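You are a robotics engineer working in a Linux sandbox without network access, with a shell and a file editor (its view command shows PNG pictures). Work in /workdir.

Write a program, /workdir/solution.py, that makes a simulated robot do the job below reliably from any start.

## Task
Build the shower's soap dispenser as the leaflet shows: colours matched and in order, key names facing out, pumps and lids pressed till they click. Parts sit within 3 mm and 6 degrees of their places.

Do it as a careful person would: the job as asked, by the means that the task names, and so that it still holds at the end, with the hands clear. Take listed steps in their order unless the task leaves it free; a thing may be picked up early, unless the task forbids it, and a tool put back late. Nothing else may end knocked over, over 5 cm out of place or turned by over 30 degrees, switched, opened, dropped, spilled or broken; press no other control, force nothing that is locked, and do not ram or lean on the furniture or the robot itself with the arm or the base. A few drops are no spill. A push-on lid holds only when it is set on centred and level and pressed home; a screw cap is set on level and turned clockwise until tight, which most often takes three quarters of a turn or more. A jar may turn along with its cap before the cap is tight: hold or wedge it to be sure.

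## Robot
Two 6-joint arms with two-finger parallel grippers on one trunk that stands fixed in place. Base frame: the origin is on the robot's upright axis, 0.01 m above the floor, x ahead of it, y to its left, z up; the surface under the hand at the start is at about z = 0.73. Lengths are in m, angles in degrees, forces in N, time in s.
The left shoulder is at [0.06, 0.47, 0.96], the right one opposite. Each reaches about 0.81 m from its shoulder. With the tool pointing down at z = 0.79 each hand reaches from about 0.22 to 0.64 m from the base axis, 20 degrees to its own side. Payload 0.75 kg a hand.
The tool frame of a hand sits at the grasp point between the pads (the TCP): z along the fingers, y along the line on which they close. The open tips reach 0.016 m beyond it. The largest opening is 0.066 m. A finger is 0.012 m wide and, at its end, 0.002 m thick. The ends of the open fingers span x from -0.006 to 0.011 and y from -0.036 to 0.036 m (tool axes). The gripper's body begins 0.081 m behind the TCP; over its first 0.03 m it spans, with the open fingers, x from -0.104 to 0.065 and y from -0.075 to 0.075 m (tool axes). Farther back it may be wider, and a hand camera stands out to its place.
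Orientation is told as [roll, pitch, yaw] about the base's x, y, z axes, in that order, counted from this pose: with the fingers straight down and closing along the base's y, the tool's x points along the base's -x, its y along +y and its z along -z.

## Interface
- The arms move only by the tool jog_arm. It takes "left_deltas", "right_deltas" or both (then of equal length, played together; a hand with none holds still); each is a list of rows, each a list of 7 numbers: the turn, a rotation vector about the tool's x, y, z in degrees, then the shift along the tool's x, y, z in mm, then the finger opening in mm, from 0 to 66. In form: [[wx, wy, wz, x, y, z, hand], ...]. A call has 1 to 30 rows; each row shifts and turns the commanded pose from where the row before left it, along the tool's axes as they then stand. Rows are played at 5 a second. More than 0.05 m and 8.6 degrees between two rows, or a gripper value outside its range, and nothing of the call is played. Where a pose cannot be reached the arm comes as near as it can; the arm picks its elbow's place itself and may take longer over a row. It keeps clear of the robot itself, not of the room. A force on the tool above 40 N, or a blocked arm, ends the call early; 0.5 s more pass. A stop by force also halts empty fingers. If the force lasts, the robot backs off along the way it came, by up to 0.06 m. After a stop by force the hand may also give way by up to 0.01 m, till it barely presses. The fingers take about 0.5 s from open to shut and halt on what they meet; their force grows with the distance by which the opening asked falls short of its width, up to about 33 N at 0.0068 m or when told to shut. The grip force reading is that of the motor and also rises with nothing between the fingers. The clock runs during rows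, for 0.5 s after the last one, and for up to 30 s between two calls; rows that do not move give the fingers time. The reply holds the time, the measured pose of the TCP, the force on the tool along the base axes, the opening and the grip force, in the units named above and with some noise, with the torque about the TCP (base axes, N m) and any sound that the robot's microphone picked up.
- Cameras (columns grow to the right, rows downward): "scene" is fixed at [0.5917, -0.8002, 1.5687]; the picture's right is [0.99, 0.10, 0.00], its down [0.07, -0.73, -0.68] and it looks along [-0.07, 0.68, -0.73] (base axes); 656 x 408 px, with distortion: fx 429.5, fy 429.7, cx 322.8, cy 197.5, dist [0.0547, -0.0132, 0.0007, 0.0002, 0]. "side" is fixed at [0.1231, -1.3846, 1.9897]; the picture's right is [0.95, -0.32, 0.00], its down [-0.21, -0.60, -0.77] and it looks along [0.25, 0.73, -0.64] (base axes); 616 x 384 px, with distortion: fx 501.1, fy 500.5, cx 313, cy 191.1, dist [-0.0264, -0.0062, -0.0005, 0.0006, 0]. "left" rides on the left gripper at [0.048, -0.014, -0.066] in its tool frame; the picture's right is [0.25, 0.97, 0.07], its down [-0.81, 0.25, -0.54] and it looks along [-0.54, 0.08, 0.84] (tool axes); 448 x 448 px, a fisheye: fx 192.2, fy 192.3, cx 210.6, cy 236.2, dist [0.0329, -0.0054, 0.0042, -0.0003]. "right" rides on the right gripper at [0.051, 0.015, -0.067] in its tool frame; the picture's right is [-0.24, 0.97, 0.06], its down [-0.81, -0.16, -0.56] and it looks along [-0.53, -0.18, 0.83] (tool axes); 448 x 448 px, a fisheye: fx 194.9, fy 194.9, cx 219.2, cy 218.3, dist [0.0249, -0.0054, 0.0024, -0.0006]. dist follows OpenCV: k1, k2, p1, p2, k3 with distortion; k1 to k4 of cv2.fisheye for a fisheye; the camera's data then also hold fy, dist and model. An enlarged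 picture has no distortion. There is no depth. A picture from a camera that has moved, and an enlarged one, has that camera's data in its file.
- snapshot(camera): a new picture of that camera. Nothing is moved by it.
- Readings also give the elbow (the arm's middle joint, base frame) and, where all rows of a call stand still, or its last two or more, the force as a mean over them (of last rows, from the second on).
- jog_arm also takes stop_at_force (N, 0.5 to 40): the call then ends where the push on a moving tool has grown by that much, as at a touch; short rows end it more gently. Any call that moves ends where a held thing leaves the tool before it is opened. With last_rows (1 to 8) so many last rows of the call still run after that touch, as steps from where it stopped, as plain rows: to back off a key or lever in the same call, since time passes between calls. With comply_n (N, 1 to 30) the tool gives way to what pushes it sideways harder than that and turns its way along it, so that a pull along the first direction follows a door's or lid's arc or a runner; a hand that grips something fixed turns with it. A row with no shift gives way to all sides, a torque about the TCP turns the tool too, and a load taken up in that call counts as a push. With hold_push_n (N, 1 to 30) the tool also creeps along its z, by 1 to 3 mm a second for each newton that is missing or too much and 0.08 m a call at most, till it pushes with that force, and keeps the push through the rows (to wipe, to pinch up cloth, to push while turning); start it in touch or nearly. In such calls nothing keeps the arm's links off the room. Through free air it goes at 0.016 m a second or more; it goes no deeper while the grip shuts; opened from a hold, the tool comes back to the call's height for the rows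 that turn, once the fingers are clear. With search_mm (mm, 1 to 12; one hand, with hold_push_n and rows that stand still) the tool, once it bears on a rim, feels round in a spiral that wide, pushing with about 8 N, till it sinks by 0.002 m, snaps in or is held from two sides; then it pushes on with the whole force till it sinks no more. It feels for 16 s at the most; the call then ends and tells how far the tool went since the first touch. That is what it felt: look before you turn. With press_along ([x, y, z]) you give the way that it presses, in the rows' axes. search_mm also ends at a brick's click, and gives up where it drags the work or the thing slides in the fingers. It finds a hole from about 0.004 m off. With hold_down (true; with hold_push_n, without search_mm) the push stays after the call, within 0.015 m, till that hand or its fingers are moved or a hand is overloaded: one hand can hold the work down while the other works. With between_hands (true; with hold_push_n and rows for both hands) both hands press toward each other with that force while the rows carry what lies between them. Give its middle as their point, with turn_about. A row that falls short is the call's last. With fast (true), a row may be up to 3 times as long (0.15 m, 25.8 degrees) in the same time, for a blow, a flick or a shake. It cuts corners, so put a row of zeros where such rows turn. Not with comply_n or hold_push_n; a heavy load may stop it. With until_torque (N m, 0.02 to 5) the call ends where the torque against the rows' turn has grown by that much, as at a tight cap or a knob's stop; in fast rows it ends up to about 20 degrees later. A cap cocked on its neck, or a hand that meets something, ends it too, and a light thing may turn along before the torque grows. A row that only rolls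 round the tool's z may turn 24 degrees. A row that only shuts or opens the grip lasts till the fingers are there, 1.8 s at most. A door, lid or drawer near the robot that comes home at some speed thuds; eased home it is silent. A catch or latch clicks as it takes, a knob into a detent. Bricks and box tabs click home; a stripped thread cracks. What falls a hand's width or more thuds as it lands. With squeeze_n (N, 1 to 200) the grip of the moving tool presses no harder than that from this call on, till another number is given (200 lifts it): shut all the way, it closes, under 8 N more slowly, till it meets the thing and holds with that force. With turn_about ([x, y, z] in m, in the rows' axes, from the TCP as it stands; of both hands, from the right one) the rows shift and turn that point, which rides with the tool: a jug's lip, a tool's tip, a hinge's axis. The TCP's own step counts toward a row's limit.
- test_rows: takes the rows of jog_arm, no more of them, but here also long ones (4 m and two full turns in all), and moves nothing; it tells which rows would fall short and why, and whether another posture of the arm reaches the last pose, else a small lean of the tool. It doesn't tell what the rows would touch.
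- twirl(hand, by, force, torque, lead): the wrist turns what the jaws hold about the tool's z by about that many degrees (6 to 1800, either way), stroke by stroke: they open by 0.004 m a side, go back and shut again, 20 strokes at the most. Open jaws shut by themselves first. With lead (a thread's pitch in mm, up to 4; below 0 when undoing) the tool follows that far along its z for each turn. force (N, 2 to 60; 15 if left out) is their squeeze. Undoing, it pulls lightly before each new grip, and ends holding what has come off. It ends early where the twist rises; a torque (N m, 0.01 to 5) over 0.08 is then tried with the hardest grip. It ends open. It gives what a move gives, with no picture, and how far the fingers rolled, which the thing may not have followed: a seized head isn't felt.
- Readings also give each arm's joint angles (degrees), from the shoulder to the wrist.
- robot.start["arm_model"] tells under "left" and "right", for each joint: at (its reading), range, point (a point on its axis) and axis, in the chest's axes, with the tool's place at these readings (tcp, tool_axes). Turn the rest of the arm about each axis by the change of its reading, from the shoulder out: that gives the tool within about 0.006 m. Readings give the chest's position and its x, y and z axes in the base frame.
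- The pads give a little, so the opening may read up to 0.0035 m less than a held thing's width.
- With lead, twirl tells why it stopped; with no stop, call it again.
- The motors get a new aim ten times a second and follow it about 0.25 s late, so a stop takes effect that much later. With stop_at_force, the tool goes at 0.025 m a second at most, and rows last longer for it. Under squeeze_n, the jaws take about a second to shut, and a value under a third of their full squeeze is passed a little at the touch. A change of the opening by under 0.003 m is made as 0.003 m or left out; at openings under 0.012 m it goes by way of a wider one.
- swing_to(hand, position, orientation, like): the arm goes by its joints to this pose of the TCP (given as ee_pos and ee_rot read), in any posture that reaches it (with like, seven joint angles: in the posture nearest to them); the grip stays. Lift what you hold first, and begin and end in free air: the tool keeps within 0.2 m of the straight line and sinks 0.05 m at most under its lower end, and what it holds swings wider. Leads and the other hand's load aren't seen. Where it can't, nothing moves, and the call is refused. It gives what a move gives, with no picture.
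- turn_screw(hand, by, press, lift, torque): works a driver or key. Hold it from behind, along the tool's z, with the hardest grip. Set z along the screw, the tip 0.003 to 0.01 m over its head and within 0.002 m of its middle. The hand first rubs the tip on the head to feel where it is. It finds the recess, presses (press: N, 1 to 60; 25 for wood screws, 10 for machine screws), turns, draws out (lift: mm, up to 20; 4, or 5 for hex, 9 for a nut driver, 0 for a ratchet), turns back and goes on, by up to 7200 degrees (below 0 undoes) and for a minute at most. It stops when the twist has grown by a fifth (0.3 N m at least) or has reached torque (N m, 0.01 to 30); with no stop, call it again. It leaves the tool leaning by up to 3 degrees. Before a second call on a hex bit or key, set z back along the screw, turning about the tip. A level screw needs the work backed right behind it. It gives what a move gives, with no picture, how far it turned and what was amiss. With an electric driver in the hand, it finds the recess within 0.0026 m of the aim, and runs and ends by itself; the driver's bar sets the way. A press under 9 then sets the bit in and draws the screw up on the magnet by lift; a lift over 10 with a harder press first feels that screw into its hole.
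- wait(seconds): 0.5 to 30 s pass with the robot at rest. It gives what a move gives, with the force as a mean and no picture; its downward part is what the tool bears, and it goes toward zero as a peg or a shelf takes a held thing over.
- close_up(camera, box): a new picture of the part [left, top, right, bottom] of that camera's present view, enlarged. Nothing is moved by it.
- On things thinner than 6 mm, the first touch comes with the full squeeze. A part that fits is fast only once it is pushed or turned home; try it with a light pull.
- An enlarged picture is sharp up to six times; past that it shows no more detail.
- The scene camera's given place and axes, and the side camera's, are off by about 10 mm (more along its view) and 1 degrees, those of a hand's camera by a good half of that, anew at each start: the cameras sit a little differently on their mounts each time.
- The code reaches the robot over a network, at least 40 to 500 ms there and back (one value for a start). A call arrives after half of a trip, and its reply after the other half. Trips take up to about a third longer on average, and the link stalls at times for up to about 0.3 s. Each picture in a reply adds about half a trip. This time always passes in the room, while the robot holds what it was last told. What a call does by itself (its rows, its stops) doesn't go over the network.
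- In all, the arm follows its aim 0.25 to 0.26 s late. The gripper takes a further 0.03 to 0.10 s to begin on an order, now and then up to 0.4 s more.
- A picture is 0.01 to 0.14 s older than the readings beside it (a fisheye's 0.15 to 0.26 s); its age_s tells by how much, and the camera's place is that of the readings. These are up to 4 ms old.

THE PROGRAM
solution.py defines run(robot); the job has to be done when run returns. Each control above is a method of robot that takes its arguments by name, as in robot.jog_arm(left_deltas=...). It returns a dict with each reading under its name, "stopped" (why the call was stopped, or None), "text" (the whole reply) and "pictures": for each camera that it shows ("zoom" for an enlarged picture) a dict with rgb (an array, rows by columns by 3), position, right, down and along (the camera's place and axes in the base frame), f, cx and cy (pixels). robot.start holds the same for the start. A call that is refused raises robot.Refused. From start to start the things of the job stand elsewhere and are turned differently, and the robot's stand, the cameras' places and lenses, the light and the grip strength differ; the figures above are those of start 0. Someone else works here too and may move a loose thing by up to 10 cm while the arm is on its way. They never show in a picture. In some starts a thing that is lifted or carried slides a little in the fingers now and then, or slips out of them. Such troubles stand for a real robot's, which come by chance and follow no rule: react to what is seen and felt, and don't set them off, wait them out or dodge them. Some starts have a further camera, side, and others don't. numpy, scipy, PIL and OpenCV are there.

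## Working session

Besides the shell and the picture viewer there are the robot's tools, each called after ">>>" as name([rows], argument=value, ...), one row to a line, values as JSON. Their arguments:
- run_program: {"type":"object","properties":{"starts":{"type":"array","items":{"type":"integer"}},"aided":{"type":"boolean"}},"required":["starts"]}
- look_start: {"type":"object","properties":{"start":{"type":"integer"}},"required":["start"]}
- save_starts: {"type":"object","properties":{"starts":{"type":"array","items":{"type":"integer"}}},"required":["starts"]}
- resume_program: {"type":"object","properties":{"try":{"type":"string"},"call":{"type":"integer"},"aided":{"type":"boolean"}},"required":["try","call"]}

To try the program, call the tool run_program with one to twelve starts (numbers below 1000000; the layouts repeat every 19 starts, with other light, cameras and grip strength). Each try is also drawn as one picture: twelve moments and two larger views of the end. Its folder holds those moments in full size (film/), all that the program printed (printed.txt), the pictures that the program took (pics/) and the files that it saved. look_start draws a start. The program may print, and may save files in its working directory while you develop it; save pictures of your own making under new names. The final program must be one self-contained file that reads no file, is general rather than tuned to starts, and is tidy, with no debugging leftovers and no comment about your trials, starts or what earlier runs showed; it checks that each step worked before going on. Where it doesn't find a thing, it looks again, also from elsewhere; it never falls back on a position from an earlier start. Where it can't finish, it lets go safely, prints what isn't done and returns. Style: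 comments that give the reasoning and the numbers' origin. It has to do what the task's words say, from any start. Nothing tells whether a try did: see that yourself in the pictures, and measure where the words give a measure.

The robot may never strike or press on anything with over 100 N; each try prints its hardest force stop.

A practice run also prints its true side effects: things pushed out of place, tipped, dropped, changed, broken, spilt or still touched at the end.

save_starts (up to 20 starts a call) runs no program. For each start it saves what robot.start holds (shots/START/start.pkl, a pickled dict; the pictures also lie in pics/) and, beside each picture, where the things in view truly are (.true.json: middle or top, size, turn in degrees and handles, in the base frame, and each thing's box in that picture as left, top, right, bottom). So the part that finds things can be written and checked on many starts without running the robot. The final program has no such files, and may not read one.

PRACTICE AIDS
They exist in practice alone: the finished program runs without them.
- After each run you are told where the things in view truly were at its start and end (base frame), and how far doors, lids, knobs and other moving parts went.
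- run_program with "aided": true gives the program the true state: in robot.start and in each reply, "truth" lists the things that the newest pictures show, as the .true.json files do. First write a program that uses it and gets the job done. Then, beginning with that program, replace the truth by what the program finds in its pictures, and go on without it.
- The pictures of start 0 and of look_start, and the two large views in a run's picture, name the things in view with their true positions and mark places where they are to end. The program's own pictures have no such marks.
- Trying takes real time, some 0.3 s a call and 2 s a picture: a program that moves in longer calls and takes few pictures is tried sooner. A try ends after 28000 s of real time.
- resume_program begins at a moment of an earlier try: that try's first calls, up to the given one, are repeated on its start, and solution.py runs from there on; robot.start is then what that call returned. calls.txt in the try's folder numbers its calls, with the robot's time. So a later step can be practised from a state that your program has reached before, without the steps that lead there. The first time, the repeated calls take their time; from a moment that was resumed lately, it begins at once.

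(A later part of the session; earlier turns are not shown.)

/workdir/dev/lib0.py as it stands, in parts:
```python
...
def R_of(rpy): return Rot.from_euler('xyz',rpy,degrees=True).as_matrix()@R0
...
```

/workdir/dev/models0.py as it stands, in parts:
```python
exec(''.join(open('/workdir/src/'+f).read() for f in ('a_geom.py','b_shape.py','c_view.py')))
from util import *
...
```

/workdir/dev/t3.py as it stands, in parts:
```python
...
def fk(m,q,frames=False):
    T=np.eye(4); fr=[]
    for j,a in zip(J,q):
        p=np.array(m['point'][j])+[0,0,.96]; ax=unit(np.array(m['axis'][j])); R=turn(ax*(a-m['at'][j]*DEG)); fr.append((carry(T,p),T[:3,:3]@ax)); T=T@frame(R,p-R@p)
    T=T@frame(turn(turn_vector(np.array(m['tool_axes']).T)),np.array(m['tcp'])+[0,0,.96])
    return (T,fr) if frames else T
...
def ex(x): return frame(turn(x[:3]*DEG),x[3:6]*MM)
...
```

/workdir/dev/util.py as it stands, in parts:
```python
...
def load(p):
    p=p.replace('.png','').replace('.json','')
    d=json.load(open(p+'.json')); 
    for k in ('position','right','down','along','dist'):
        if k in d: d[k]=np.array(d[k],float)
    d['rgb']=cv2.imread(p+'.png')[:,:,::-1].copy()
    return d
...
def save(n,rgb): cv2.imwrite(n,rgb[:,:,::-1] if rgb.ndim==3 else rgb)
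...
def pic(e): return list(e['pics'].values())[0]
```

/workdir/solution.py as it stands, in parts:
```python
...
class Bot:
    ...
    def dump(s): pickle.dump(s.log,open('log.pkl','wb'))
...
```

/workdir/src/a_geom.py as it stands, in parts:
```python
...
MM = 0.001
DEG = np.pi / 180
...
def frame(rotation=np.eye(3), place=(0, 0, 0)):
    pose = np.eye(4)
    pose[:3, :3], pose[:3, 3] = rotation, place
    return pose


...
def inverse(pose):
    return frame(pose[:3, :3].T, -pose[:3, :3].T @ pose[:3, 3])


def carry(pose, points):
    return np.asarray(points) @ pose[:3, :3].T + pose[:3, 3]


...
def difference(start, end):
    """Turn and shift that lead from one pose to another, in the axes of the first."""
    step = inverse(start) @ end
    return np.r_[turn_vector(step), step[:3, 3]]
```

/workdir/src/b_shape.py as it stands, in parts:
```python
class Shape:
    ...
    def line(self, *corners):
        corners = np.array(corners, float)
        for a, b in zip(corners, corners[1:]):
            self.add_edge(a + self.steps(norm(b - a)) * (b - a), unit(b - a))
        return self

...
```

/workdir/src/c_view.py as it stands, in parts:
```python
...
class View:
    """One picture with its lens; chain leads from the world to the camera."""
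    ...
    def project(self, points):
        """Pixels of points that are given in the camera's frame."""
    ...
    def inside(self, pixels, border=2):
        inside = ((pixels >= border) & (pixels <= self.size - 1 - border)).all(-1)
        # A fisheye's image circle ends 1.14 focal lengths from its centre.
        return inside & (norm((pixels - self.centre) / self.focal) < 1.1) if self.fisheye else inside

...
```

View /workdir/pics/a.png

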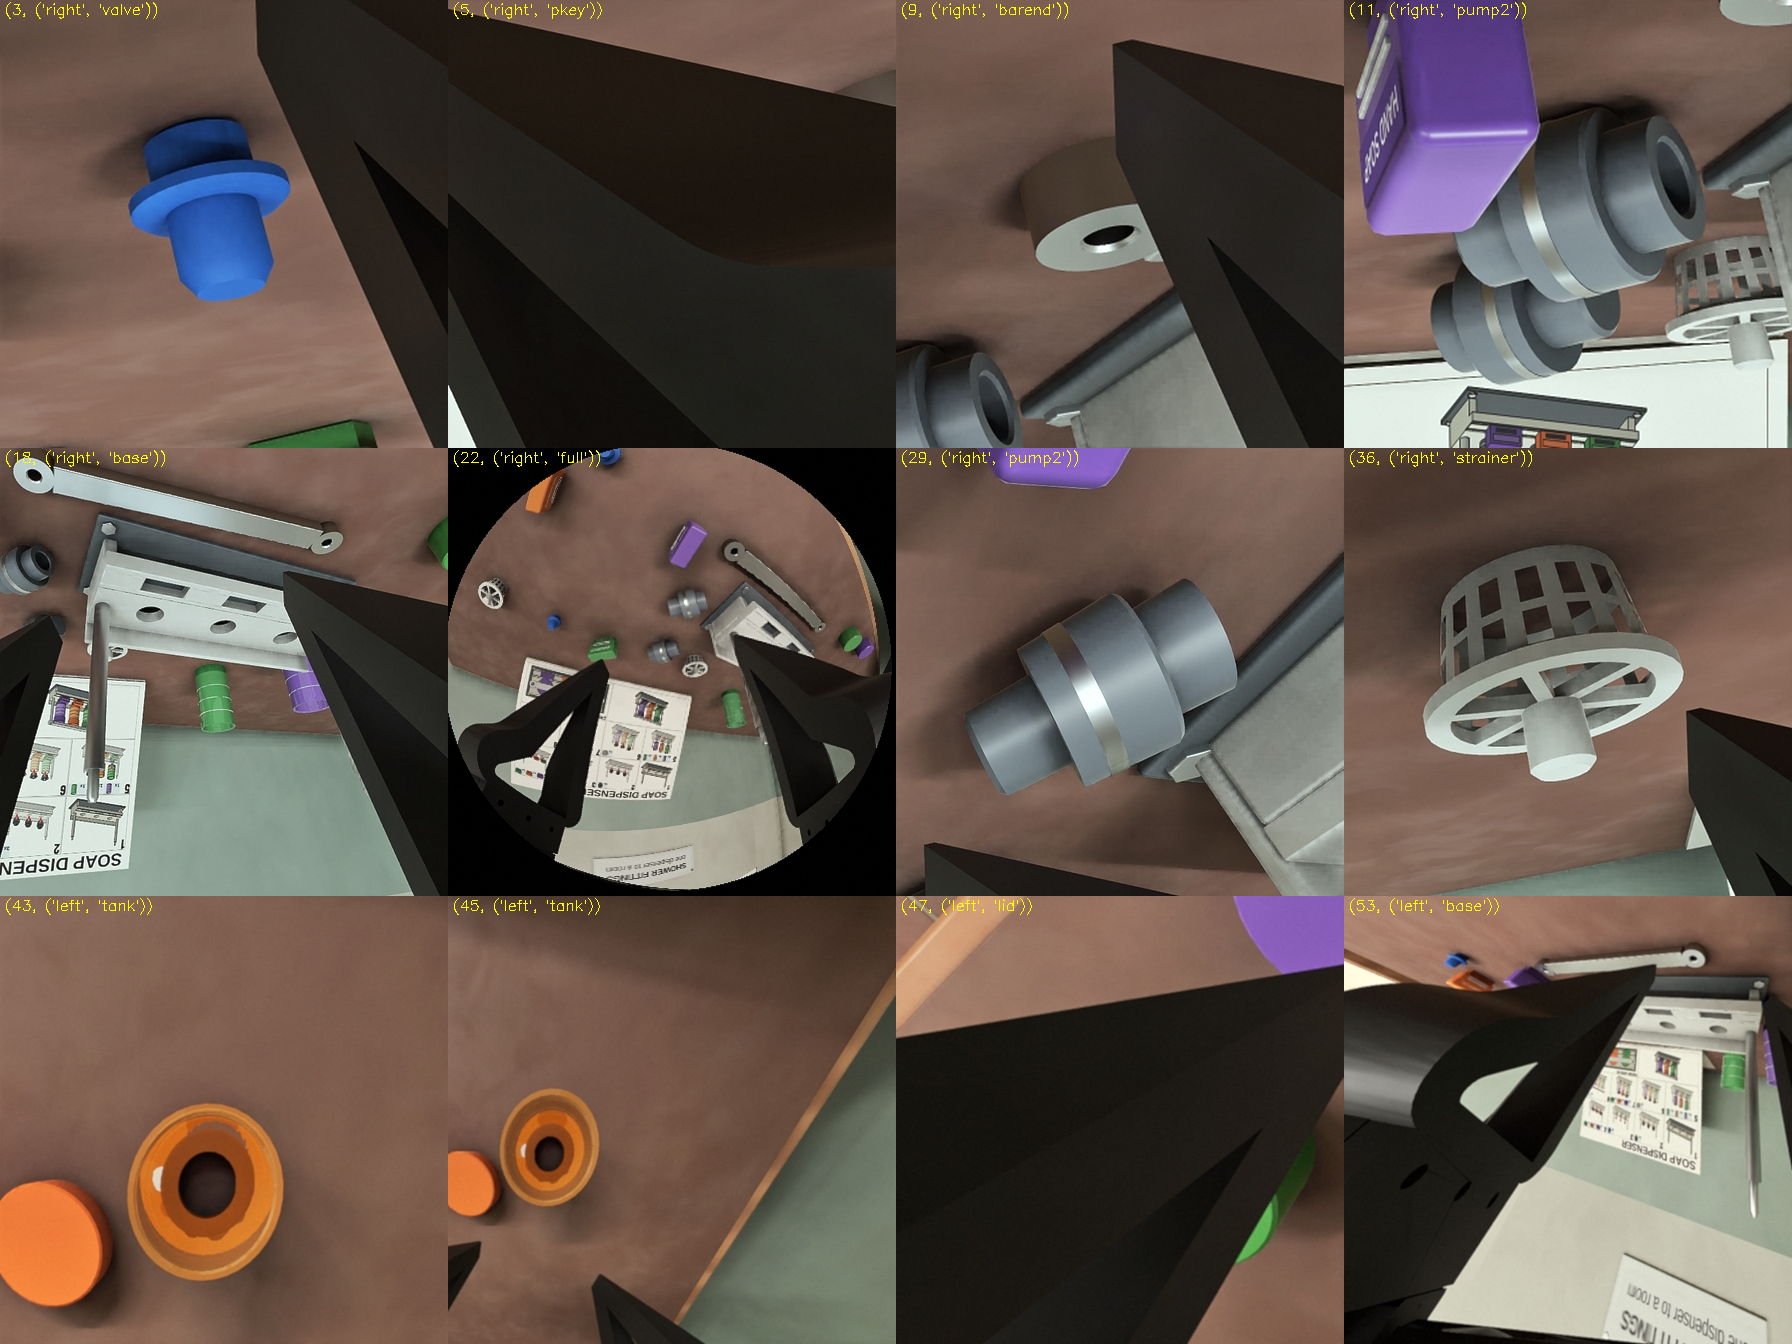

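View /workdir/pics/grip.png

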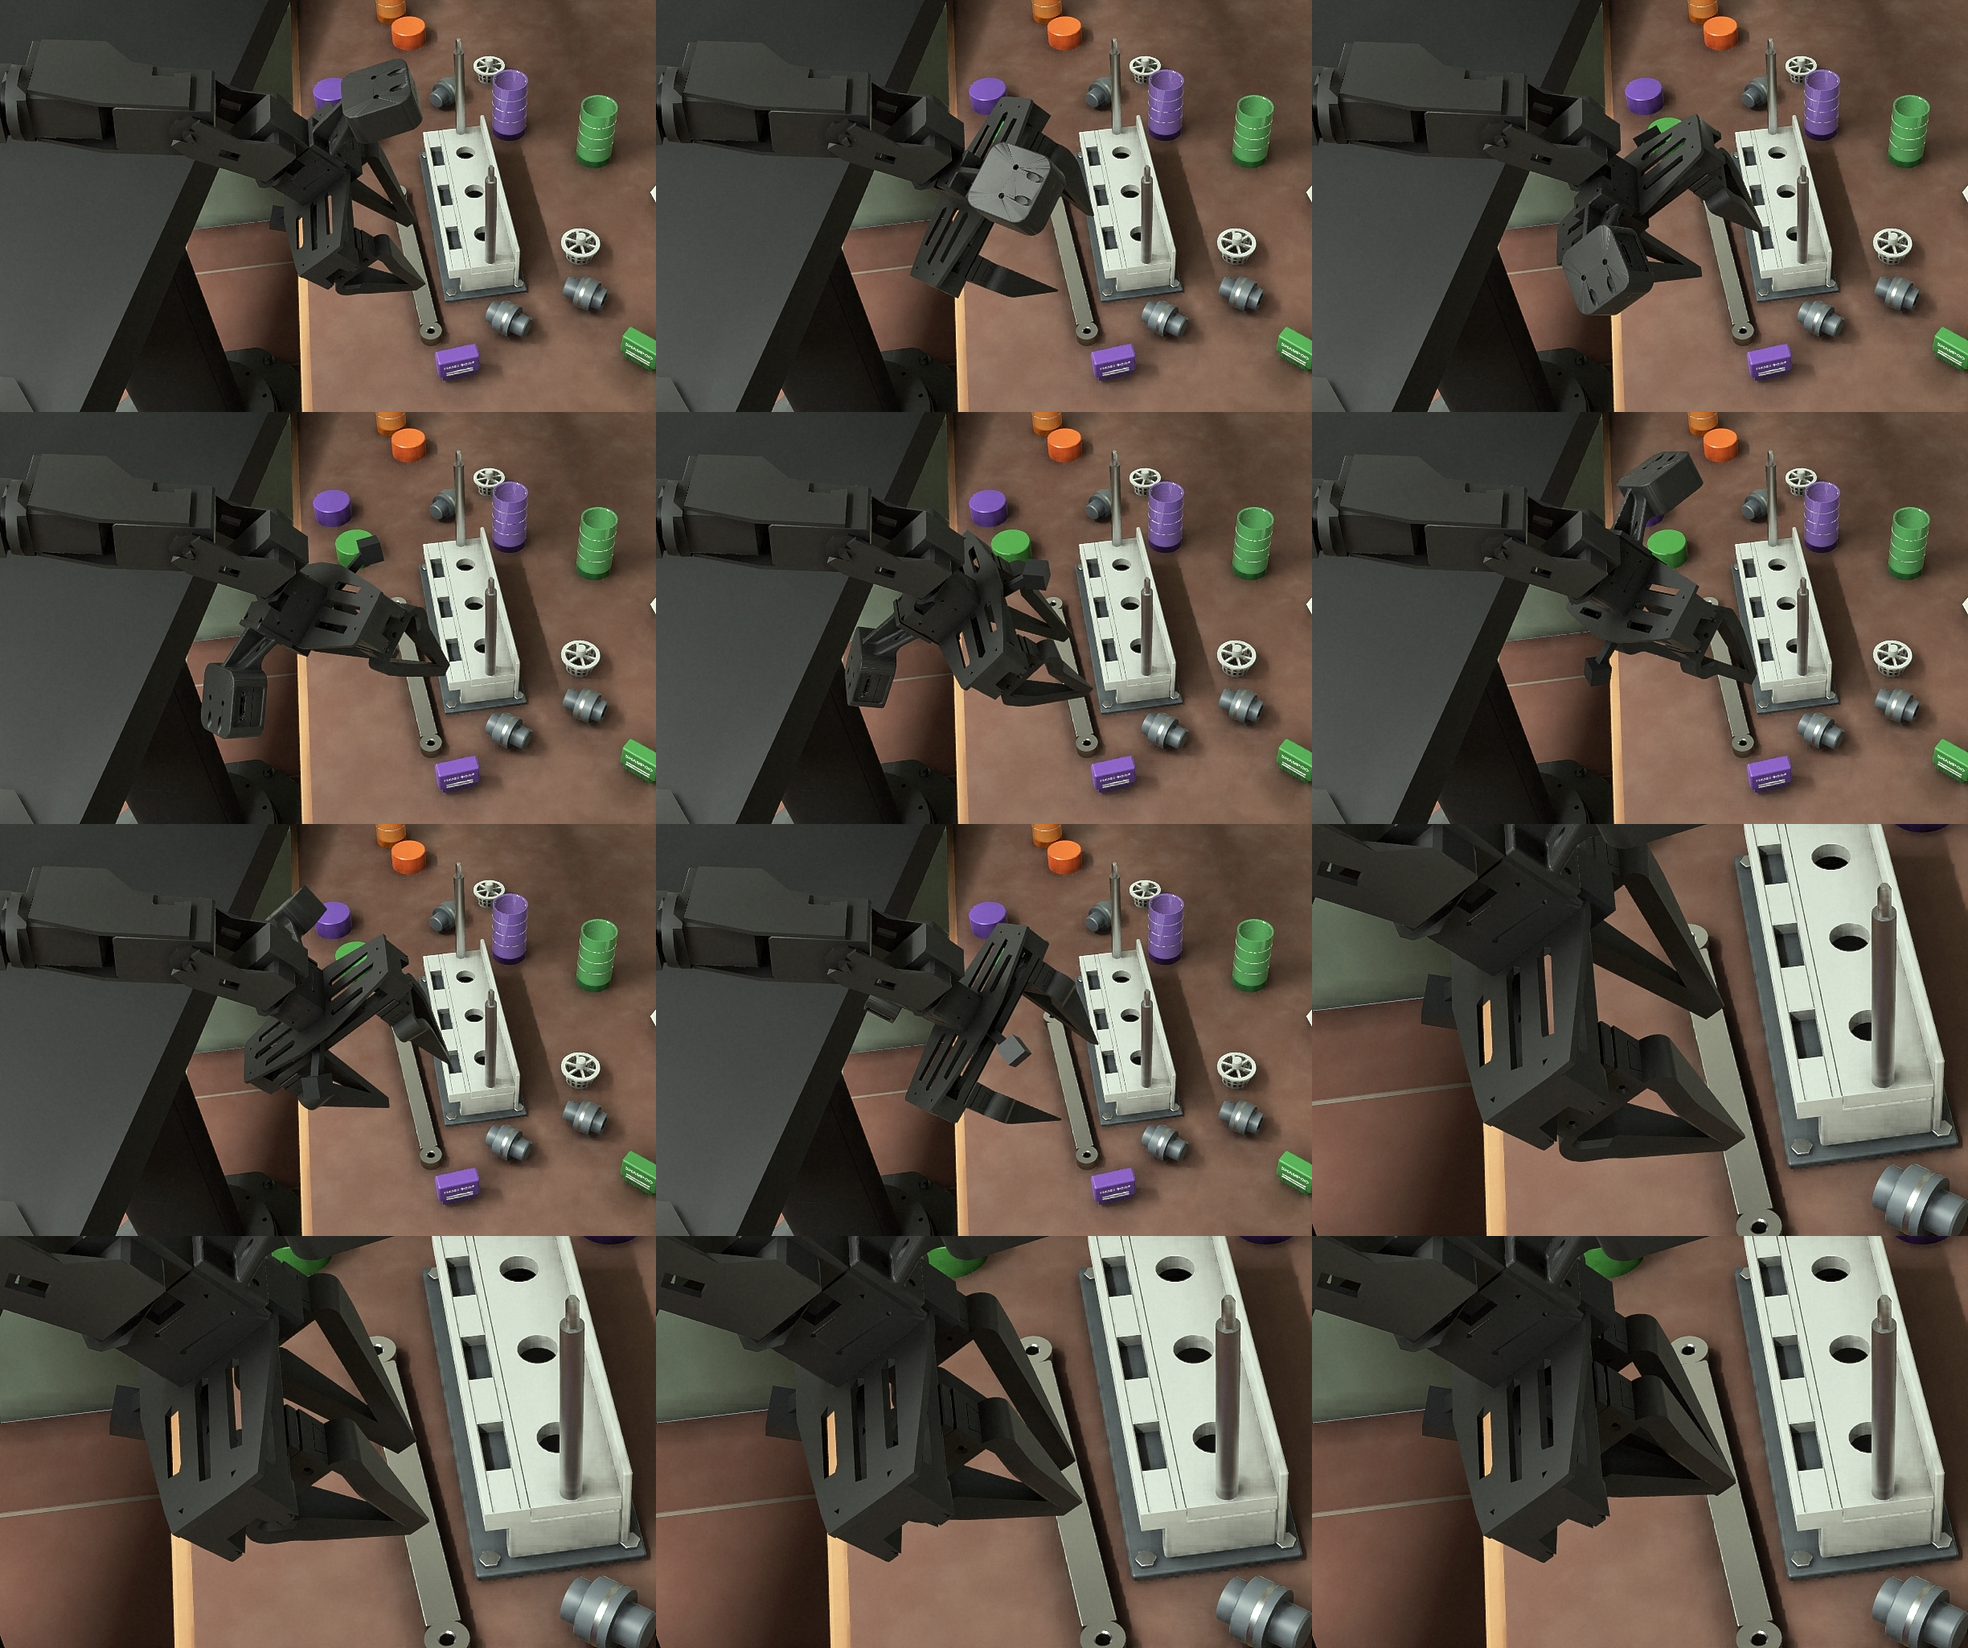

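```bash
cd /workdir && cat dev/t4.py && python3 dev/t4.py 2>&1 | tail -30; python3 -c "
import pickle
s=pickle.load(open('shots/0/start.pkl','rb'))
for h in ('left','right'): print(s['arm_model'][h])
s=pickle.load(open('shots/5/start.pkl','rb'))
print(s['arm_model']['left']); print([k for k in s]); print(s['chest position'],s['chest axes']); print({k:v for k,v in s['pictures']['left'].items() if k!='rgb'})
"
```

```text
import sys; sys.argv=sys.argv[:1]
from t3 import *
for st in (0,4,10):
  d=pickle.load(open(f'dev/cal{st}.pkl','rb'))
  for h in ('right','left'):
    m=d['model'][h]; o=[e for e in d['out'] if e['h']==h]; E=[];G=[];TA=[]
    P=np.array(m['point']); print(st,h,'links',np.array([norm(P[3]-P[1]),norm(P[5]-P[3]),norm(m['tcp']-P[5])])*1000,P[1], (np.array(m['tool_axes'])@(m['tcp']-P[5]))*1000)
    for e in o:
        q0=np.array(e['q'])[J]*DEG
        q=least_squares(lambda q:difference(fk(m,q),e['tool']),q0).x; qc=least_squares(lambda q:difference(fk(m,q),frame(e['cmd'][1],e['cmd'][0])),q0).x
        T,fr=fk(m,q,True); tau=np.array([a@(np.cross(T[:3,3]-p,e['F'])+e['Tq']) for p,a in fr])
        E.append((qc-q)/DEG);G.append(grav(m,q));TA.append(tau)
    E,G,TA=map(np.array,(E,G,TA))
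    for j in range(6):
        A=np.c_[E[:,j],G[:,j]] if j else E[:,:1]; c=np.linalg.lstsq(A,TA[:,j],rcond=None)[0]
        s=np.linalg.lstsq(G[:,j:j+1],E[:,j],rcond=None)[0] if j else np.zeros(1)
        print('  j',j,'K %.1f'%(-c[0]/DEG),'g',c[1:],'res %.3f'%np.std(A@c-TA[:,j]),'|tau| %.2f %.2f'%(np.median(abs(TA[:,j])),abs(TA[:,j]).max()),'G',G[:,j].min().round(2),G[:,j].max().round(2),'sag/G',s,'e-sag',np.percentile(E[:,j]-s*G[:,j],[5,25,50,75,95]))
    if st==0 and h=='left':
        for j in(1,2):
            i=np.argsort(G[:,j]); print(np.c_[G[i,j],E[i,j],TA[i,j]].T)
 [-0.06 -0.22 -1.15  0.05 -0.6  -0.79 -1.21 -1.15  0.16 -0.14 -0.1  -0.83 -0.98 -0.01 -0.15  0.1  -1.09 -0.19 -0.72 -0.89 -0.99 -0.1  -0.21 -0.17 -0.33 -1.04 -1.18 -0.82]
 [-1.45 -1.37  2.31 -1.58  2.51  1.23  2.49  2.29 -1.96 -1.81 -1.7   2.06  1.11 -2.15 -1.87 -1.65  2.   -2.09  0.87  2.11  1.78 -0.52 -1.11 -1.61 -2.07  1.63  2.94  2.12]]
4 right links [305.85 299.95 199.75] [ 0.06 -0.47  0.  ] [  0.08  -0.01 199.75]
  j 0 K 7.8 g [] res 0.344 |tau| 0.21 0.82 G 0.0 0.0 sag/G [0.] e-sag [-0.35 -0.25  0.11  0.29  0.36]
  j 1 K -29.9 g [0.16] res 0.314 |tau| 0.34 1.33 G 2.87 7.02 sag/G [-0.14] e-sag [-0.89 -0.67  0.24  0.32  0.47]
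  j 2 K 238.6 g [-0.69] res 0.703 |tau| 2.01 2.84 G 2.81 3.19 sag/G [-0.22] e-sag [-0.56 -0.38 -0.17  0.47  0.63]
  j 3 K 24.9 g [-0.43] res 0.131 |tau| 0.11 0.35 G -0.18 0.18 sag/G [-1.32] e-sag [-0.27 -0.08  0.02  0.07  0.2 ]
  j 4 K 88.0 g [1.17] res 1.318 |tau| 1.39 2.38 G -0.01 0.31 sag/G [-0.85] e-sag [-0.28 -0.04  0.04  0.14  0.45]
  j 5 K 10.1 g [-0.49] res 0.037 |tau| 0.06 0.12 G -0.05 0.05 sag/G [2.7] e-sag [-0.43 -0.19 -0.05  0.24  0.45]
4 left links [305.85 300.04 199.75] [0.06 0.47 0.  ] [  0.02  -0.03 199.75]
  j 0 K 18.3 g [] res 0.293 |tau| 0.18 0.70 G 0.0 0.0 sag/G [0.] e-sag [-0.26 -0.09  0.1   0.2   0.28]
  j 1 K -33.9 g [0.15] res 0.359 |tau| 0.25 1.53 G 3.07 7.06 sag/G [-0.16] e-sag [-0.81 -0.62 -0.35  0.55  0.74]
  j 2 K 204.8 g [-0.71] res 0.566 |tau| 2.00 3.02 G 2.7 3.11 sag/G [-0.2] e-sag [-0.67 -0.56  0.02  0.55  0.63]
  j 3 K 7.6 g [0.08] res 0.151 |tau| 0.14 0.30 G -0.18 0.26 sag/G [-1.09] e-sag [-0.2  -0.06  0.13  0.26  0.45]
  j 4 K -200.9 g [0.63] res 1.263 |tau| 1.27 2.36 G -0.14 0.27 sag/G [-0.06] e-sag [-0.14 -0.06  0.07  0.19  0.31]
  j 5 K 8.0 g [-0.75] res 0.034 |tau| 0.06 0.11 G -0.05 0.06 sag/G [-4.09] e-sag [-0.5  -0.32  0.11  0.38  0.51]
10 right links [305.84 299.94 199.75] [ 0.06 -0.47  0.  ] [  0.05   0.08 199.76]
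  j 0 K 21.7 g [] res 0.284 |tau| 0.20 0.54 G 0.0 0.0 sag/G [0.] e-sag [-0.27 -0.16  0.07  0.18  0.32]
  j 1 K -16.7 g [0.12] res 0.298 |tau| 0.25 1.50 G 2.87 7.02 sag/G [-0.14] e-sag [-0.9  -0.75  0.25  0.39  0.53]
  j 2 K 209.1 g [-0.55] res 0.817 |tau| 1.75 2.75 G 2.81 3.19 sag/G [-0.2] e-sag [-0.58 -0.33 -0.13  0.44  0.58]
  j 3 K 3.7 g [0.39] res 0.146 |tau| 0.12 0.33 G -0.18 0.18 sag/G [-1.18] e-sag [-0.33 -0.11  0.    0.14  0.29]
  j 4 K 19.6 g [1.83] res 1.213 |tau| 1.23 2.15 G -0.01 0.31 sag/G [-0.69] e-sag [-0.22 -0.14  0.    0.12  0.28]
  j 5 K 10.8 g [-0.17] res 0.034 |tau| 0.07 0.12 G -0.05 0.05 sag/G [3.19] e-sag [-0.5  -0.35 -0.1   0.29  0.48]
10 left links [305.86 299.92 199.75] [0.06 0.47 0.  ] [  0.03  -0.08 199.75]
  j 0 K 15.5 g [] res 0.349 |tau| 0.24 0.91 G 0.0 0.0 sag/G [0.] e-sag [-0.36 -0.24  0.08  0.24  0.32]
  j 1 K -35.7 g [0.16] res 0.308 |tau| 0.31 1.57 G 3.08 7.07 sag/G [-0.16] e-sag [-0.78 -0.68 -0.27  0.53  0.74]
  j 2 K 200.3 g [-0.64] res 0.698 |tau| 1.90 2.75 G 2.7 3.1 sag/G [-0.19] e-sag [-0.72 -0.49  0.02  0.49  0.69]
  j 3 K 8.0 g [-0.35] res 0.159 |tau| 0.12 0.39 G -0.19 0.25 sag/G [-0.93] e-sag [-0.23 -0.04  0.01  0.18  0.37]
  j 4 K -155.3 g [2.53] res 1.220 |tau| 1.19 2.17 G -0.14 0.27 sag/G [-0.8] e-sag [-0.21 -0.03  0.04  0.21  0.4 ]
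  j 5 K 10.3 g [-0.31] res 0.046 |tau| 0.08 0.13 G -0.05 0.06 sag/G [-1.02] e-sag [-0.51 -0.3   0.13  0.33  0.53]
{'at': [52.28, 18.89, 0.0, 69.81, 0.15, 92.53, 51.89], 'range': [[-175.0, 175.0], [-104.0, 70.0], [0.0, 0.0], [2.0, 178.0], [-175.0, 175.0], [-105.0, 126.0], [-175.0, 175.0]], 'point': [[0.06, 0.47, -0.048], [0.06, 0.47, 0.0], [0.06, 0.47, 0.0], [0.1539, 0.3486, 0.2646], [0.2762, 0.1905, 0.2691], [0.3374, 0.1114, 0.2714], [0.3358, 0.113, 0.1667]], 'axis': [[0.0, 0.0, -1.0], [0.791, 0.6118, 0.0], [0.0, 0.0, 0.0], [0.791, 0.6118, 0.0], [-0.6117, 0.7908, -0.0227], [0.791, 0.6118, -0.0027], [0.0153, -0.0154, 0.9998]], 'slides': [False, False, False, False, False, False, False], 'tcp': [0.3344, 0.1145, 0.0717], 'tool_axes': [[-0.9999, 0.006, 0.0146], [0.0062, 0.9999, 0.0153], [-0.0145, 0.0154, -0.9998]]}
{'at': [50.74, 10.37, 0.0, 75.55, 0.02, 95.33, 50.51], 'range': [[-175.0, 175.0], [-104.0, 70.0], [0.0, 0.0], [2.0, 178.0], [-175.0, 175.0], [-105.0, 126.0], [-175.0, 175.0]], 'point': [[0.06, -0.47, -0.0481], [0.06, -0.47, 0.0], [0.06, -0.47, 0.0], [0.1312, -0.3828, 0.2844], [0.2575, -0.2284, 0.2986], [0.3206, -0.1511, 0.3058], [0.3191, -0.1529, 0.201]], 'axis': [[0.0, 0.0, 1.0], [-0.7743, 0.6328, 0.0], [0.0, 0.0, 0.0], [-0.7743, 0.6328, 0.0], [0.6312, 0.7724, 0.0712], [-0.7744, 0.6328, 0.0004], [-0.014, -0.0166, -0.9998]], 'slides': [False, False, False, False, False, False, False], 'tcp': [0.3178, -0.1544, 0.1061], 'tool_axes': [[-0.9999, -0.0032, 0.0133], [-0.0035, 0.9999, -0.0166], [-0.0133, -0.0166, -0.9998]]}
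{'at': [63.09, 33.09, 0.0, 46.32, 0.05, 102.05, 62.77], 'range': [[-175.0, 175.0], [-104.0, 70.0], [0.0, 0.0], [2.0, 178.0], [-175.0, 175.0], [-105.0, 126.0], [-175.0, 175.0]], 'point': [[0.06, 0.47, -0.0481], [0.06, 0.47, 0.0], [0.06, 0.47, 0.0], [0.1567, 0.2795, 0.2188], [0.2457, 0.1042, 0.2556], [0.2902, 0.0165, 0.274], [0.2889, 0.0188, 0.1693]], 'axis': [[0.0, 0.0, -1.0], [0.8917, 0.4526, 0.0], [0.0, 0.0, 0.0], [0.8917, 0.4526, 0.0], [-0.4449, 0.8765, -0.1838], [0.8918, 0.4525, -0.0009], [0.0123, -0.0223, 0.9997]], 'slides': [False, False, False, False, False, False, False], 'tcp': [0.2878, 0.021, 0.0743], 'tool_axes': [[-0.9999, 0.0049, 0.0116], [0.0051, 0.9997, 0.0223], [-0.0115, 0.0223, -0.9997]]}
['stopped', 'text', 'clock', 'left_ee_pos', 'left_ee_rot', 'left_wrist_force', 'left_torque', 'left_grip_width', 'left_grip_force', 'left_joint angles', 'left_elbow', 'right_ee_pos', 'right_ee_rot', 'right_wrist_force', 'right_torque', 'right_grip_width', 'right_grip_force', 'right_joint angles', 'right_elbow', 'chest position', 'chest axes', 'pictures', 'arm_model']
[-0.0001, -0.0, 0.9601] [[1.0, 0.0, 0.0], [0.0, 1.0, 0.0], [0.0, 0.0, 1.0]]
{'position': array([0.2362, 0.0097, 1.097 ]), 'right': array([-0.2759,  0.9587, -0.07  ]), 'down': array([0.7856, 0.2669, 0.5581]), 'along': array([ 0.5537,  0.0989, -0.8268]), 'f': 208.4, 'cx': 225.9, 'cy': 223.4, 'fy': 208.5, 'dist': array([ 0.0106, -0.0035,  0.0046,  0.0002]), 'model': 'fisheye', 'age_s': 0.173}
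```

```bash
cd /workdir && cat dev/t2.py | tail -32; python3 -c "
import pickle
d=pickle.load(open('dev/cal0.pkl','rb')); print(d.keys(), d['out'][0].keys())"
```

```text
    if c not in cams:
        cams[c]=Unknown(v.told,2,20); v.chain=[cams[c]]; s_=sights(v); cams[c].pose=cams[c].pose@frame(rotsearch(v,s_,2.8)); fit(s_,[cams[c]],(4,3,2,1,0))
    v.chain=[cams[c]]; views.append(v)
    if e['tag'][1]!='full': s_=sights(v); fit(s_,[cams[c]]) if e['tag'][1]=='wide' else 0
v=views[2]; best=None
for yaw in range(-125,-55,3):
    T=frame(turn(EZ*yaw*DEG),{0:[.52,0],10:[.46,.22],4:[.47,.08]}[st]+[z0]); s=Sighting(v,S['base'],[T]); d,q=s.slide(80)
    if best is None or q>best[0]: best=(q,T,d)
q,T,d=best
for _ in range(2):
    c=T[:3,3]+[0,0,.048]; u=v.project(carry(inverse(v.pose),c))+d; r=v.pose[:3,:3]@np.r_[(u-v.centre)/v.focal,1]; T[:2,3]=(v.pose[:3,3]+r*(c[2]-v.pose[2,3])/r[2])[:2]; d,q=Sighting(v,S['base'],[T]).slide(20)
base=Unknown(T,[.01,.01,5],[10,10,.2]); objs.append(('base',base))
fit([Sighting(v,S['base'],[base])],[base],(8,6,3,1.5))
ss=[s for v in views for s in sights(v)]
fit(ss,list(cams.values())+[u for k,u in objs],(3,1.5,0))
print('base',base.pose[:3,3],turn_vector(base.pose)/DEG,[round(s.quality(),2) for s in ss if s.shape is S['base']])
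for c,u in cams.items(): print(c,difference(u.prior,u.pose)/([DEG]*3+[MM]*3))
out=[];ims=[]
for i,e in enumerate(L):
    if e['tag'][1]!='cal': continue
    h=e['tag'][0]; v=View(pic(e)); cam=Unknown(v.told,5,15); v.chain=[cam]; ss=sights(v)
    cam.pose=cam.pose@frame(rotsearch(v,ss)); fit(ss,[cam],(5,4,3,2,1,0))
    if i+1<len(L) and L[i+1]['tag'][1]=='calz':
        v2=View(pic(L[i+1])); v2.chain=[cam]; ss=sights(v2)+ss
    C=fit(ss,[cam],(2,1,0))
    tool=frame(R_of(e['read'][h+'_ee_rot']),e['read'][h+'_ee_pos'])
    mount=inverse(tool)@v.told; true=cam.pose@inverse(mount)
    q=sum(s.quality()*len(s.points) for s in ss)/sum(len(s.points) for s in ss)
    print(h,round(q,2),'tool-frame',(difference(tool,true)/([DEG]*3+[MM]*3)).round(1),'world',(turn_vector(true@inverse(tool))/DEG).round(1),((true-tool)[:3,3]/MM).round(1),np.delete(e['read'][h+'_joint angles'],2))
    out.append(dict(h=h,tool=tool,mount=mount,cam=cam.pose,q=e['read'][h+'_joint angles'],qual=q,C=C,cmd=e['cmd'][h],F=e['read'][h+'_wrist_force'],Tq=e['read'][h+'_torque'])); ims.append(draw(v,ss))
pickle.dump(dict(out=out,objs=[(k,u.pose) for k,u in objs],cams={c:u.pose for c,u in cams.items()},model=L[0]['read']['arm_model']),open(f'dev/cal{st}.pkl','wb'))
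sheet(ims[::5],f'pics/cal{st}.png',4)
dict_keys(['out', 'objs', 'cams', 'model']) dict_keys(['h', 'tool', 'mount', 'cam', 'q', 'qual', 'C', 'cmd', 'F', 'Tq'])
```

```bash
cd /workdir && mkdir -p old && cp src/*.py old/ && sed -i 's#/workdir/src/#/workdir/old/#' dev/models0.py && cat > dev/t5.py <<'E'
import sys; sys.argv=sys.argv[:1]
from t3 import *
from lib0 import R_of
def calib(st,h):
    d=pickle.load(open(f'dev/cal{st}.pkl','rb')); m=d['model'][h]; o=[e for e in d['out'] if e['h']==h and e['qual']>.42]
    for e in o:
        e['qq']=least_squares(lambda q:difference(fk(m,q),e['tool']),np.array(e['q'])[J]*DEG).x
        e['W']=np.linalg.cholesky(np.linalg.inv(e['C']+np.diag([.05*DEG]*3+[.2*MM]*3)**2)).T
    def res(x):
        X=x.reshape(3,6); return np.r_[np.ravel([e['W']@difference(e['cam'],ex(X[2])@fk(m,e['qq']+DEG*X[0])@ex(X[1])@e['mount']) for e in o]),x*.2]
    X=least_squares(res,np.zeros(18),loss='soft_l1').x.reshape(3,6)
    def tool(r):
        T=frame(R_of(r[h+'_ee_rot']),r[h+'_ee_pos']); q=least_squares(lambda q:difference(fk(m,q),T),np.array(r[h+'_joint angles'])[J]*DEG).x
        return ex(X[2])@fk(m,q+DEG*X[0])
    return d,tool,ex(X[1])@o[0]['mount']
if __name__=='__main__':
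    d,tool,mount=calib(0,'right'); print(mount*1000)
    L=pickle.load(open('runs/007_start0/log.pkl','rb'))
    g=np.stack(np.meshgrid(np.arange(-125,80,2.),np.arange(-90,91,2.),np.arange(-230,25,2.),indexing='ij'),-1); P=g.reshape(-1,3)*MM; cnt=np.zeros(len(P),int); ims=[]
    for e in L[13:43]:
        c=e['tag'][0]
        if c=='right': continue
        v=View(pic(e)); T=inverse(d['cams'][c])@tool(e['read']); im=cv2.GaussianBlur(v.rgb,(0,0),.8).astype(int)
        bg=((im.max(2)-im.min(2)>22)|(im.max(2)>150)); ims.append(np.where(bg[...,None],255,v.rgb).astype(np.uint8))
        a=np.nonzero(cnt<1)[0]; u=v.project(carry(T,P[a])); ok=v.inside(u); u=np.round(u[ok]).astype(int); cnt[a[ok]]+=bg[u[:,1],u[:,0]]
    V=(cnt<1).reshape(g.shape[:3]); V&=V[:,::-1]; np.save('dev/carve.npy',V)
    out=[]
    for ax,x0 in ((1,-125),(0,-90)):
        im=np.clip(255-V.sum(ax).T*5-60*V.any(ax).T,0,255).astype(np.uint8); im=cv2.cvtColor(cv2.resize(im,None,fx=8,fy=8,interpolation=0),cv2.COLOR_GRAY2BGR)
        for t in range(-220,100,20):
            cv2.line(im,((t-x0)*4+4,0),((t-x0)*4+4,2000),(0,0,255),1); cv2.putText(im,str(t),((t-x0)*4+4,12),0,.5,(255,0,0))
            cv2.line(im,(0,(t+230)*4+4),(2000,(t+230)*4+4),(0,0,255),1); cv2.putText(im,str(t),(0,(t+230)*4),0,.5,(255,0,0))
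        out.append(im)
    cv2.imwrite('pics/a.png',np.hstack(out))
E
time python3 dev/t5.py
```

```text
[[-246.41 -809.96 -532.2    49.32]
 [ 967.17 -170.34 -188.57   17.68]
 [  62.08 -561.2   825.35  -64.99]
 [   0.      0.      0.   1000.  ]]
real	0m3.050s
user	0m4.098s
sys	0m0.175s
```

View /workdir/pics/a.png

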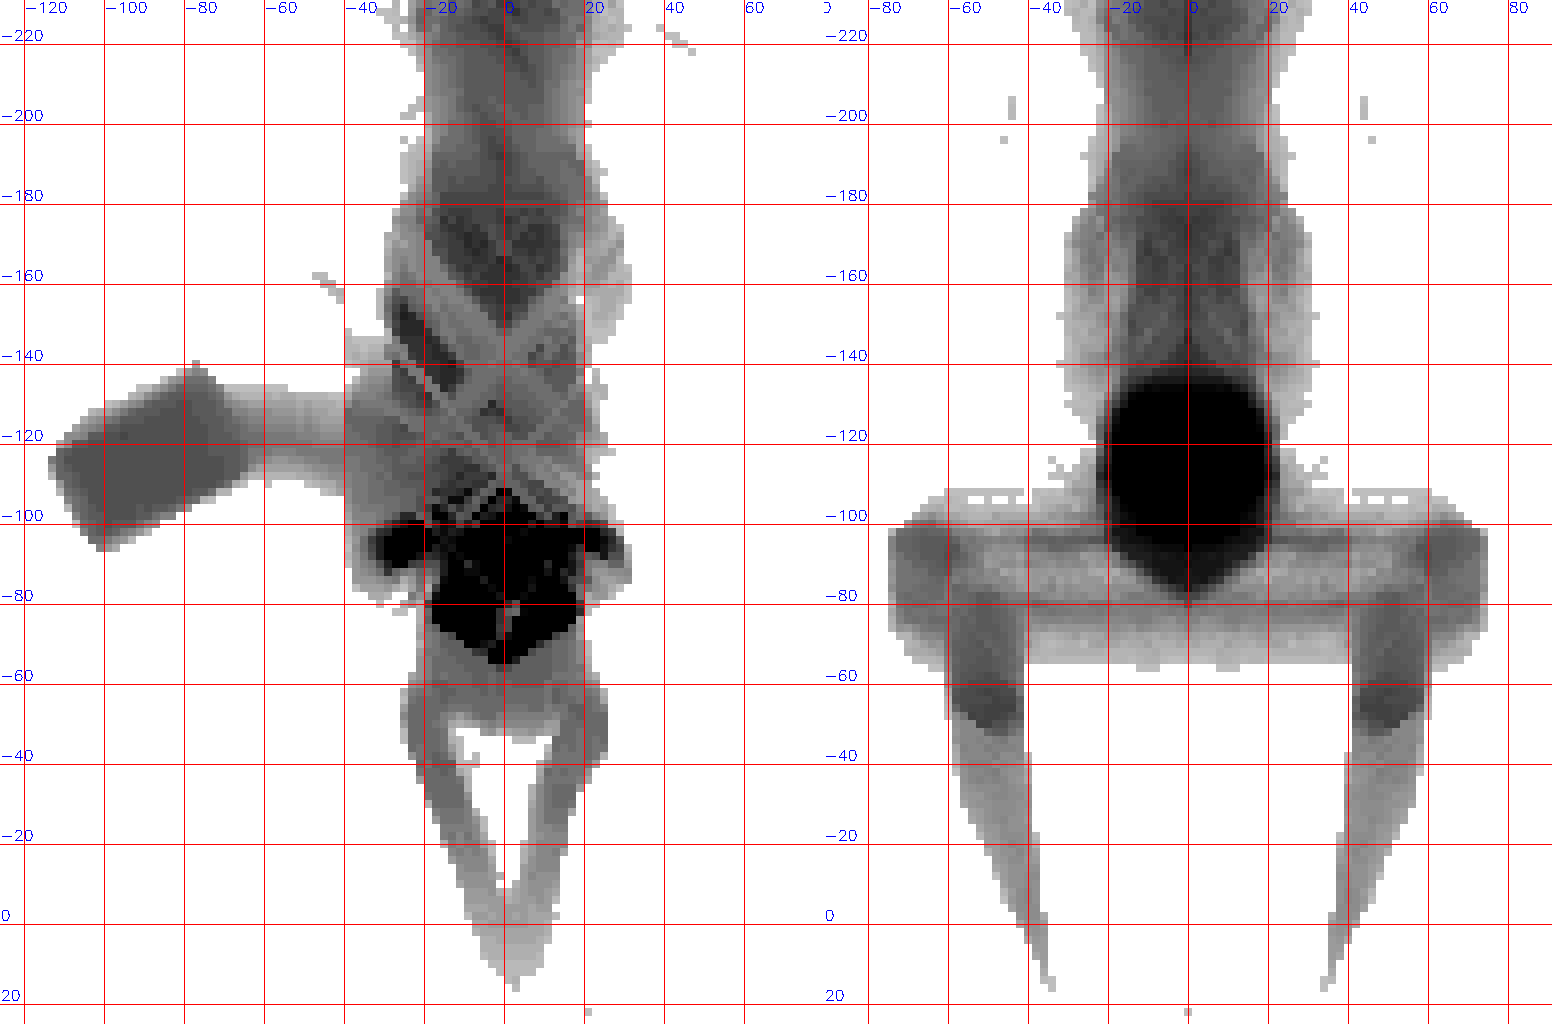

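```bash
cd /workdir && rm src/*.py && cp old/b_shape.py src/ && cat > src/a_geom.py <<'E'
import itertools

import cv2
import numpy as np
from scipy.spatial.transform import Rotation

MM = 0.001
DEG = np.pi / 180
EX, EY, EZ = np.eye(3)


# ---------------------------------------------------------------- geometry
# A pose is a 4 x 4 matrix. Most of these functions also take stacks of poses.

def turn(vector):
    """Rotation matrix of a rotation vector (radians)."""
    return cv2.Rodrigues(np.array(vector, float))[0]


def turn_vector(matrix):
    return Rotation.from_matrix(matrix[..., :3, :3]).as_rotvec()


def frame(rotation=np.eye(3), place=(0, 0, 0)):
    pose = np.eye(4)
    pose[:3, :3], pose[:3, 3] = rotation, place
    return pose


def shift(places):
    poses = np.tile(np.eye(4), np.shape(places)[:-1] + (1, 1))
    poses[..., :3, 3] = places
    return poses


def rise(heights):
    return shift(np.multiply.outer(heights, EZ))


def spin(axis, angles):
    x, y, z = axis
    cross = np.array([[0, -z, y, 0], [z, 0, -x, 0], [-y, x, 0, 0], [0, 0, 0, 0]])
    angles = np.asarray(angles)[..., None, None]
    return np.eye(4) + np.sin(angles) * cross + (1 - np.cos(angles)) * (cross @ cross)


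def inverse(poses):
    return np.linalg.inv(poses)


def carry(poses, points):
    """Points of a pose's own frame, in the frame that the pose is given in."""
    if np.ndim(points) == 1:
        return poses[..., :3, :3] @ points + poses[..., :3, 3]
    return points @ np.swapaxes(poses[..., :3, :3], -1, -2) + poses[..., None, :3, 3]


def norm(vectors):
    return np.sqrt(np.einsum("...i,...i", vectors, vectors))


def unit(vectors):
    return vectors / (norm(vectors)[..., None] + 1e-12)


def difference(start, end):
    """Turn and shift that lead from one pose to another, in the axes of the first."""
    step = inverse(start) @ end
    return np.concatenate([turn_vector(step), step[..., :3, 3]], axis=-1)
E
cat > src/e_kin.py <<'E'


# ---------------------------------------------------------------- the arms' geometry
# Waist, shoulder, elbow, forearm roll, wrist, tool roll: each joint's axis and the link that follows
# it along z, from robot.start["arm_model"]. Shoulder and elbow read CRANK off these straight links.
AXES = (EZ, EY, EY, EZ, EY, EZ)
LINKS = (0, 0.30586, 0.3, 0, 0, 0.19975)
CRANK = np.array([0, 11.23, -11.23, 0, 0, 0]) * DEG


def link_poses(joints):
    """The pose of each link's far end, seen from the shoulder; the last one is the tool's."""
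    poses = [np.eye(4)]
    for axis, length, angles in zip(AXES, LINKS, np.moveaxis(joints, -1, 0)):
        poses.append(poses[-1] @ spin(axis, angles) @ frame(place=EZ * length))
    return poses[1:]


def joints_for(tools):
    """Joint angles for tool poses, with the elbow up; out of reach the elbow comes out straight."""
    _, upper, fore, _, _, hand = LINKS
    x, y, z = np.moveaxis(carry(tools, -hand * EZ), -1, 0)
    elbow = np.arccos(np.clip((x * x + y * y + z * z - upper ** 2 - fore ** 2) / (2 * upper * fore), -1, 1))
    waist = np.arctan2(y, x)
    shoulder = np.arctan2(np.hypot(x, y), z) - np.arctan2(fore * np.sin(elbow), upper + fore * np.cos(elbow))
    rest = spin(EY, -shoulder - elbow) @ spin(EZ, -waist) @ tools
    return np.stack([waist, shoulder, elbow, np.arctan2(rest[..., 1, 2], rest[..., 0, 2]),
                     np.arccos(rest[..., 2, 2].clip(-1, 1)), np.arctan2(rest[..., 2, 1], -rest[..., 2, 0])], axis=-1)


def jacobian(joints, point=np.zeros(3)):
    """How the tool turns (rows 0 to 2) and a point of it moves (rows 3 to 5) with each joint."""
    poses = link_poses(joints)
    axes = [pose[:3, :3] @ axis for pose, axis in zip(poses, AXES)]
    pivots = [np.zeros(3)] + [pose[:3, 3] for pose in poses[:-1]]
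    return np.hstack([axes, np.cross(axes, carry(poses[-1], point) - pivots)]).T
E
cat > dev/x1.py <<'E'
import pickle
DOWN=np.diag([-1.,1,-1])
class A:
    def __init__(s,robot,h):
        s.r=robot;s.h=h;s.sh=shift(np.array(robot.start['arm_model'][h]['point'][1])+[0,0,.96]); s.sg=np.array([-1,1,1,-1,1,-1]) if h=='left' else np.ones(6); s.log=[]; s.op=66
    def read(s,r,tag):
        h=s.h; q=np.delete(r[h+'_joint angles'],2)*s.sg*DEG+CRANK
        T=inverse(s.sh)@frame(Rotation.from_euler('xyz',r[h+'_ee_rot'],degrees=True).as_matrix()@DOWN,r[h+'_ee_pos']); P=link_poses(q)[-1]
        e=np.r_[turn_vector(T@inverse(P)),(T-P)[:3,3]]; w=1/np.r_[[.04*DEG]*3,[.1*MM]*3]
        s.q=q+np.linalg.lstsq(np.vstack([jacobian(q)*w[:,None],np.eye(6)/(.04*DEG)]),np.r_[e*w,np.zeros(6)],rcond=None)[0]
        s.log.append(dict(tag=tag,q=s.q,raw=q,aim=s.aim,r={k:v for k,v in r.items() if k!='pictures'}))
    def swing(s,q):
        T=s.sh@link_poses(q)[-1]; s.aim=q
        s.read(s.r.swing_to(hand=s.h,position=T[:3,3].tolist(),orientation=Rotation.from_matrix(T[:3,:3]@DOWN).as_euler('xyz',degrees=True).tolist(),like=np.insert((q-CRANK)*s.sg/DEG,2,0).tolist()),'swing')
    def go(s,q,n=1,still=0,tag=''):
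        P=link_poses(np.linspace(s.aim,q,n+1))[-1]; d=difference(P[:-1],P[1:])/np.r_[[DEG]*3,[MM]*3]
        rows=[[*map(float,x),s.op] for x in d]+[[0]*6+[s.op]]*still; s.aim=q
        s.read(s.r.jog_arm(**{s.h+'_deltas':rows}),tag)
def run(robot):
    rng=np.random.default_rng(0); arms=[A(robot,h) for h in ('left','right')]
    def ik(a,p,tilt,yaw=0):
        az=np.arctan2(p[1]-a.sh[1,3],p[0]-a.sh[0,3]); return joints_for(inverse(a.sh)@shift(p)@spin(EZ,az+yaw*DEG)@spin(EY,(180-tilt)*DEG))
    try:
        for a,s in zip(arms,(1,-1)): a.swing(ik(a,[.32,.5*s,1.08],10))
        for a,s in zip(arms,(1,-1)):
            for p,t,y in (([.32,.45*s,1.05],10,0),([.35,.45*s,.9],0,0),([.5,.45*s,.92],20,30),([.6,.45*s,.92],40,-30),([.68,.45*s,.93],40,0)):
                q=ik(a,p,t,y); a.go(q,20,2,'to')
                for d in (1,-1):
                    sg=d*np.array([1,1,-1,1,1,1])
                    a.go(q-sg*3*DEG,3,0,'away'); a.go(q,3,0,'arrive'); a.go(q,1,0,'wait'); a.go(q,1,4,'wait2')
                    for k in range(1,4): a.go(q+sg*.1*k*DEG,1,2,'fwd')
                    if t==20:
                        for k in range(1,10): a.go(q+sg*(.3-.2*k)*DEG,1,2,'rev')
            a.go(ik(a,[.32,.5*s,1.08],10),20,2,'to')
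    finally: pickle.dump([a.log for a in arms],open('log.pkl','wb'))
E
cat src/a_geom.py src/e_kin.py dev/x1.py > solution.py
```

```text
(no output)
```

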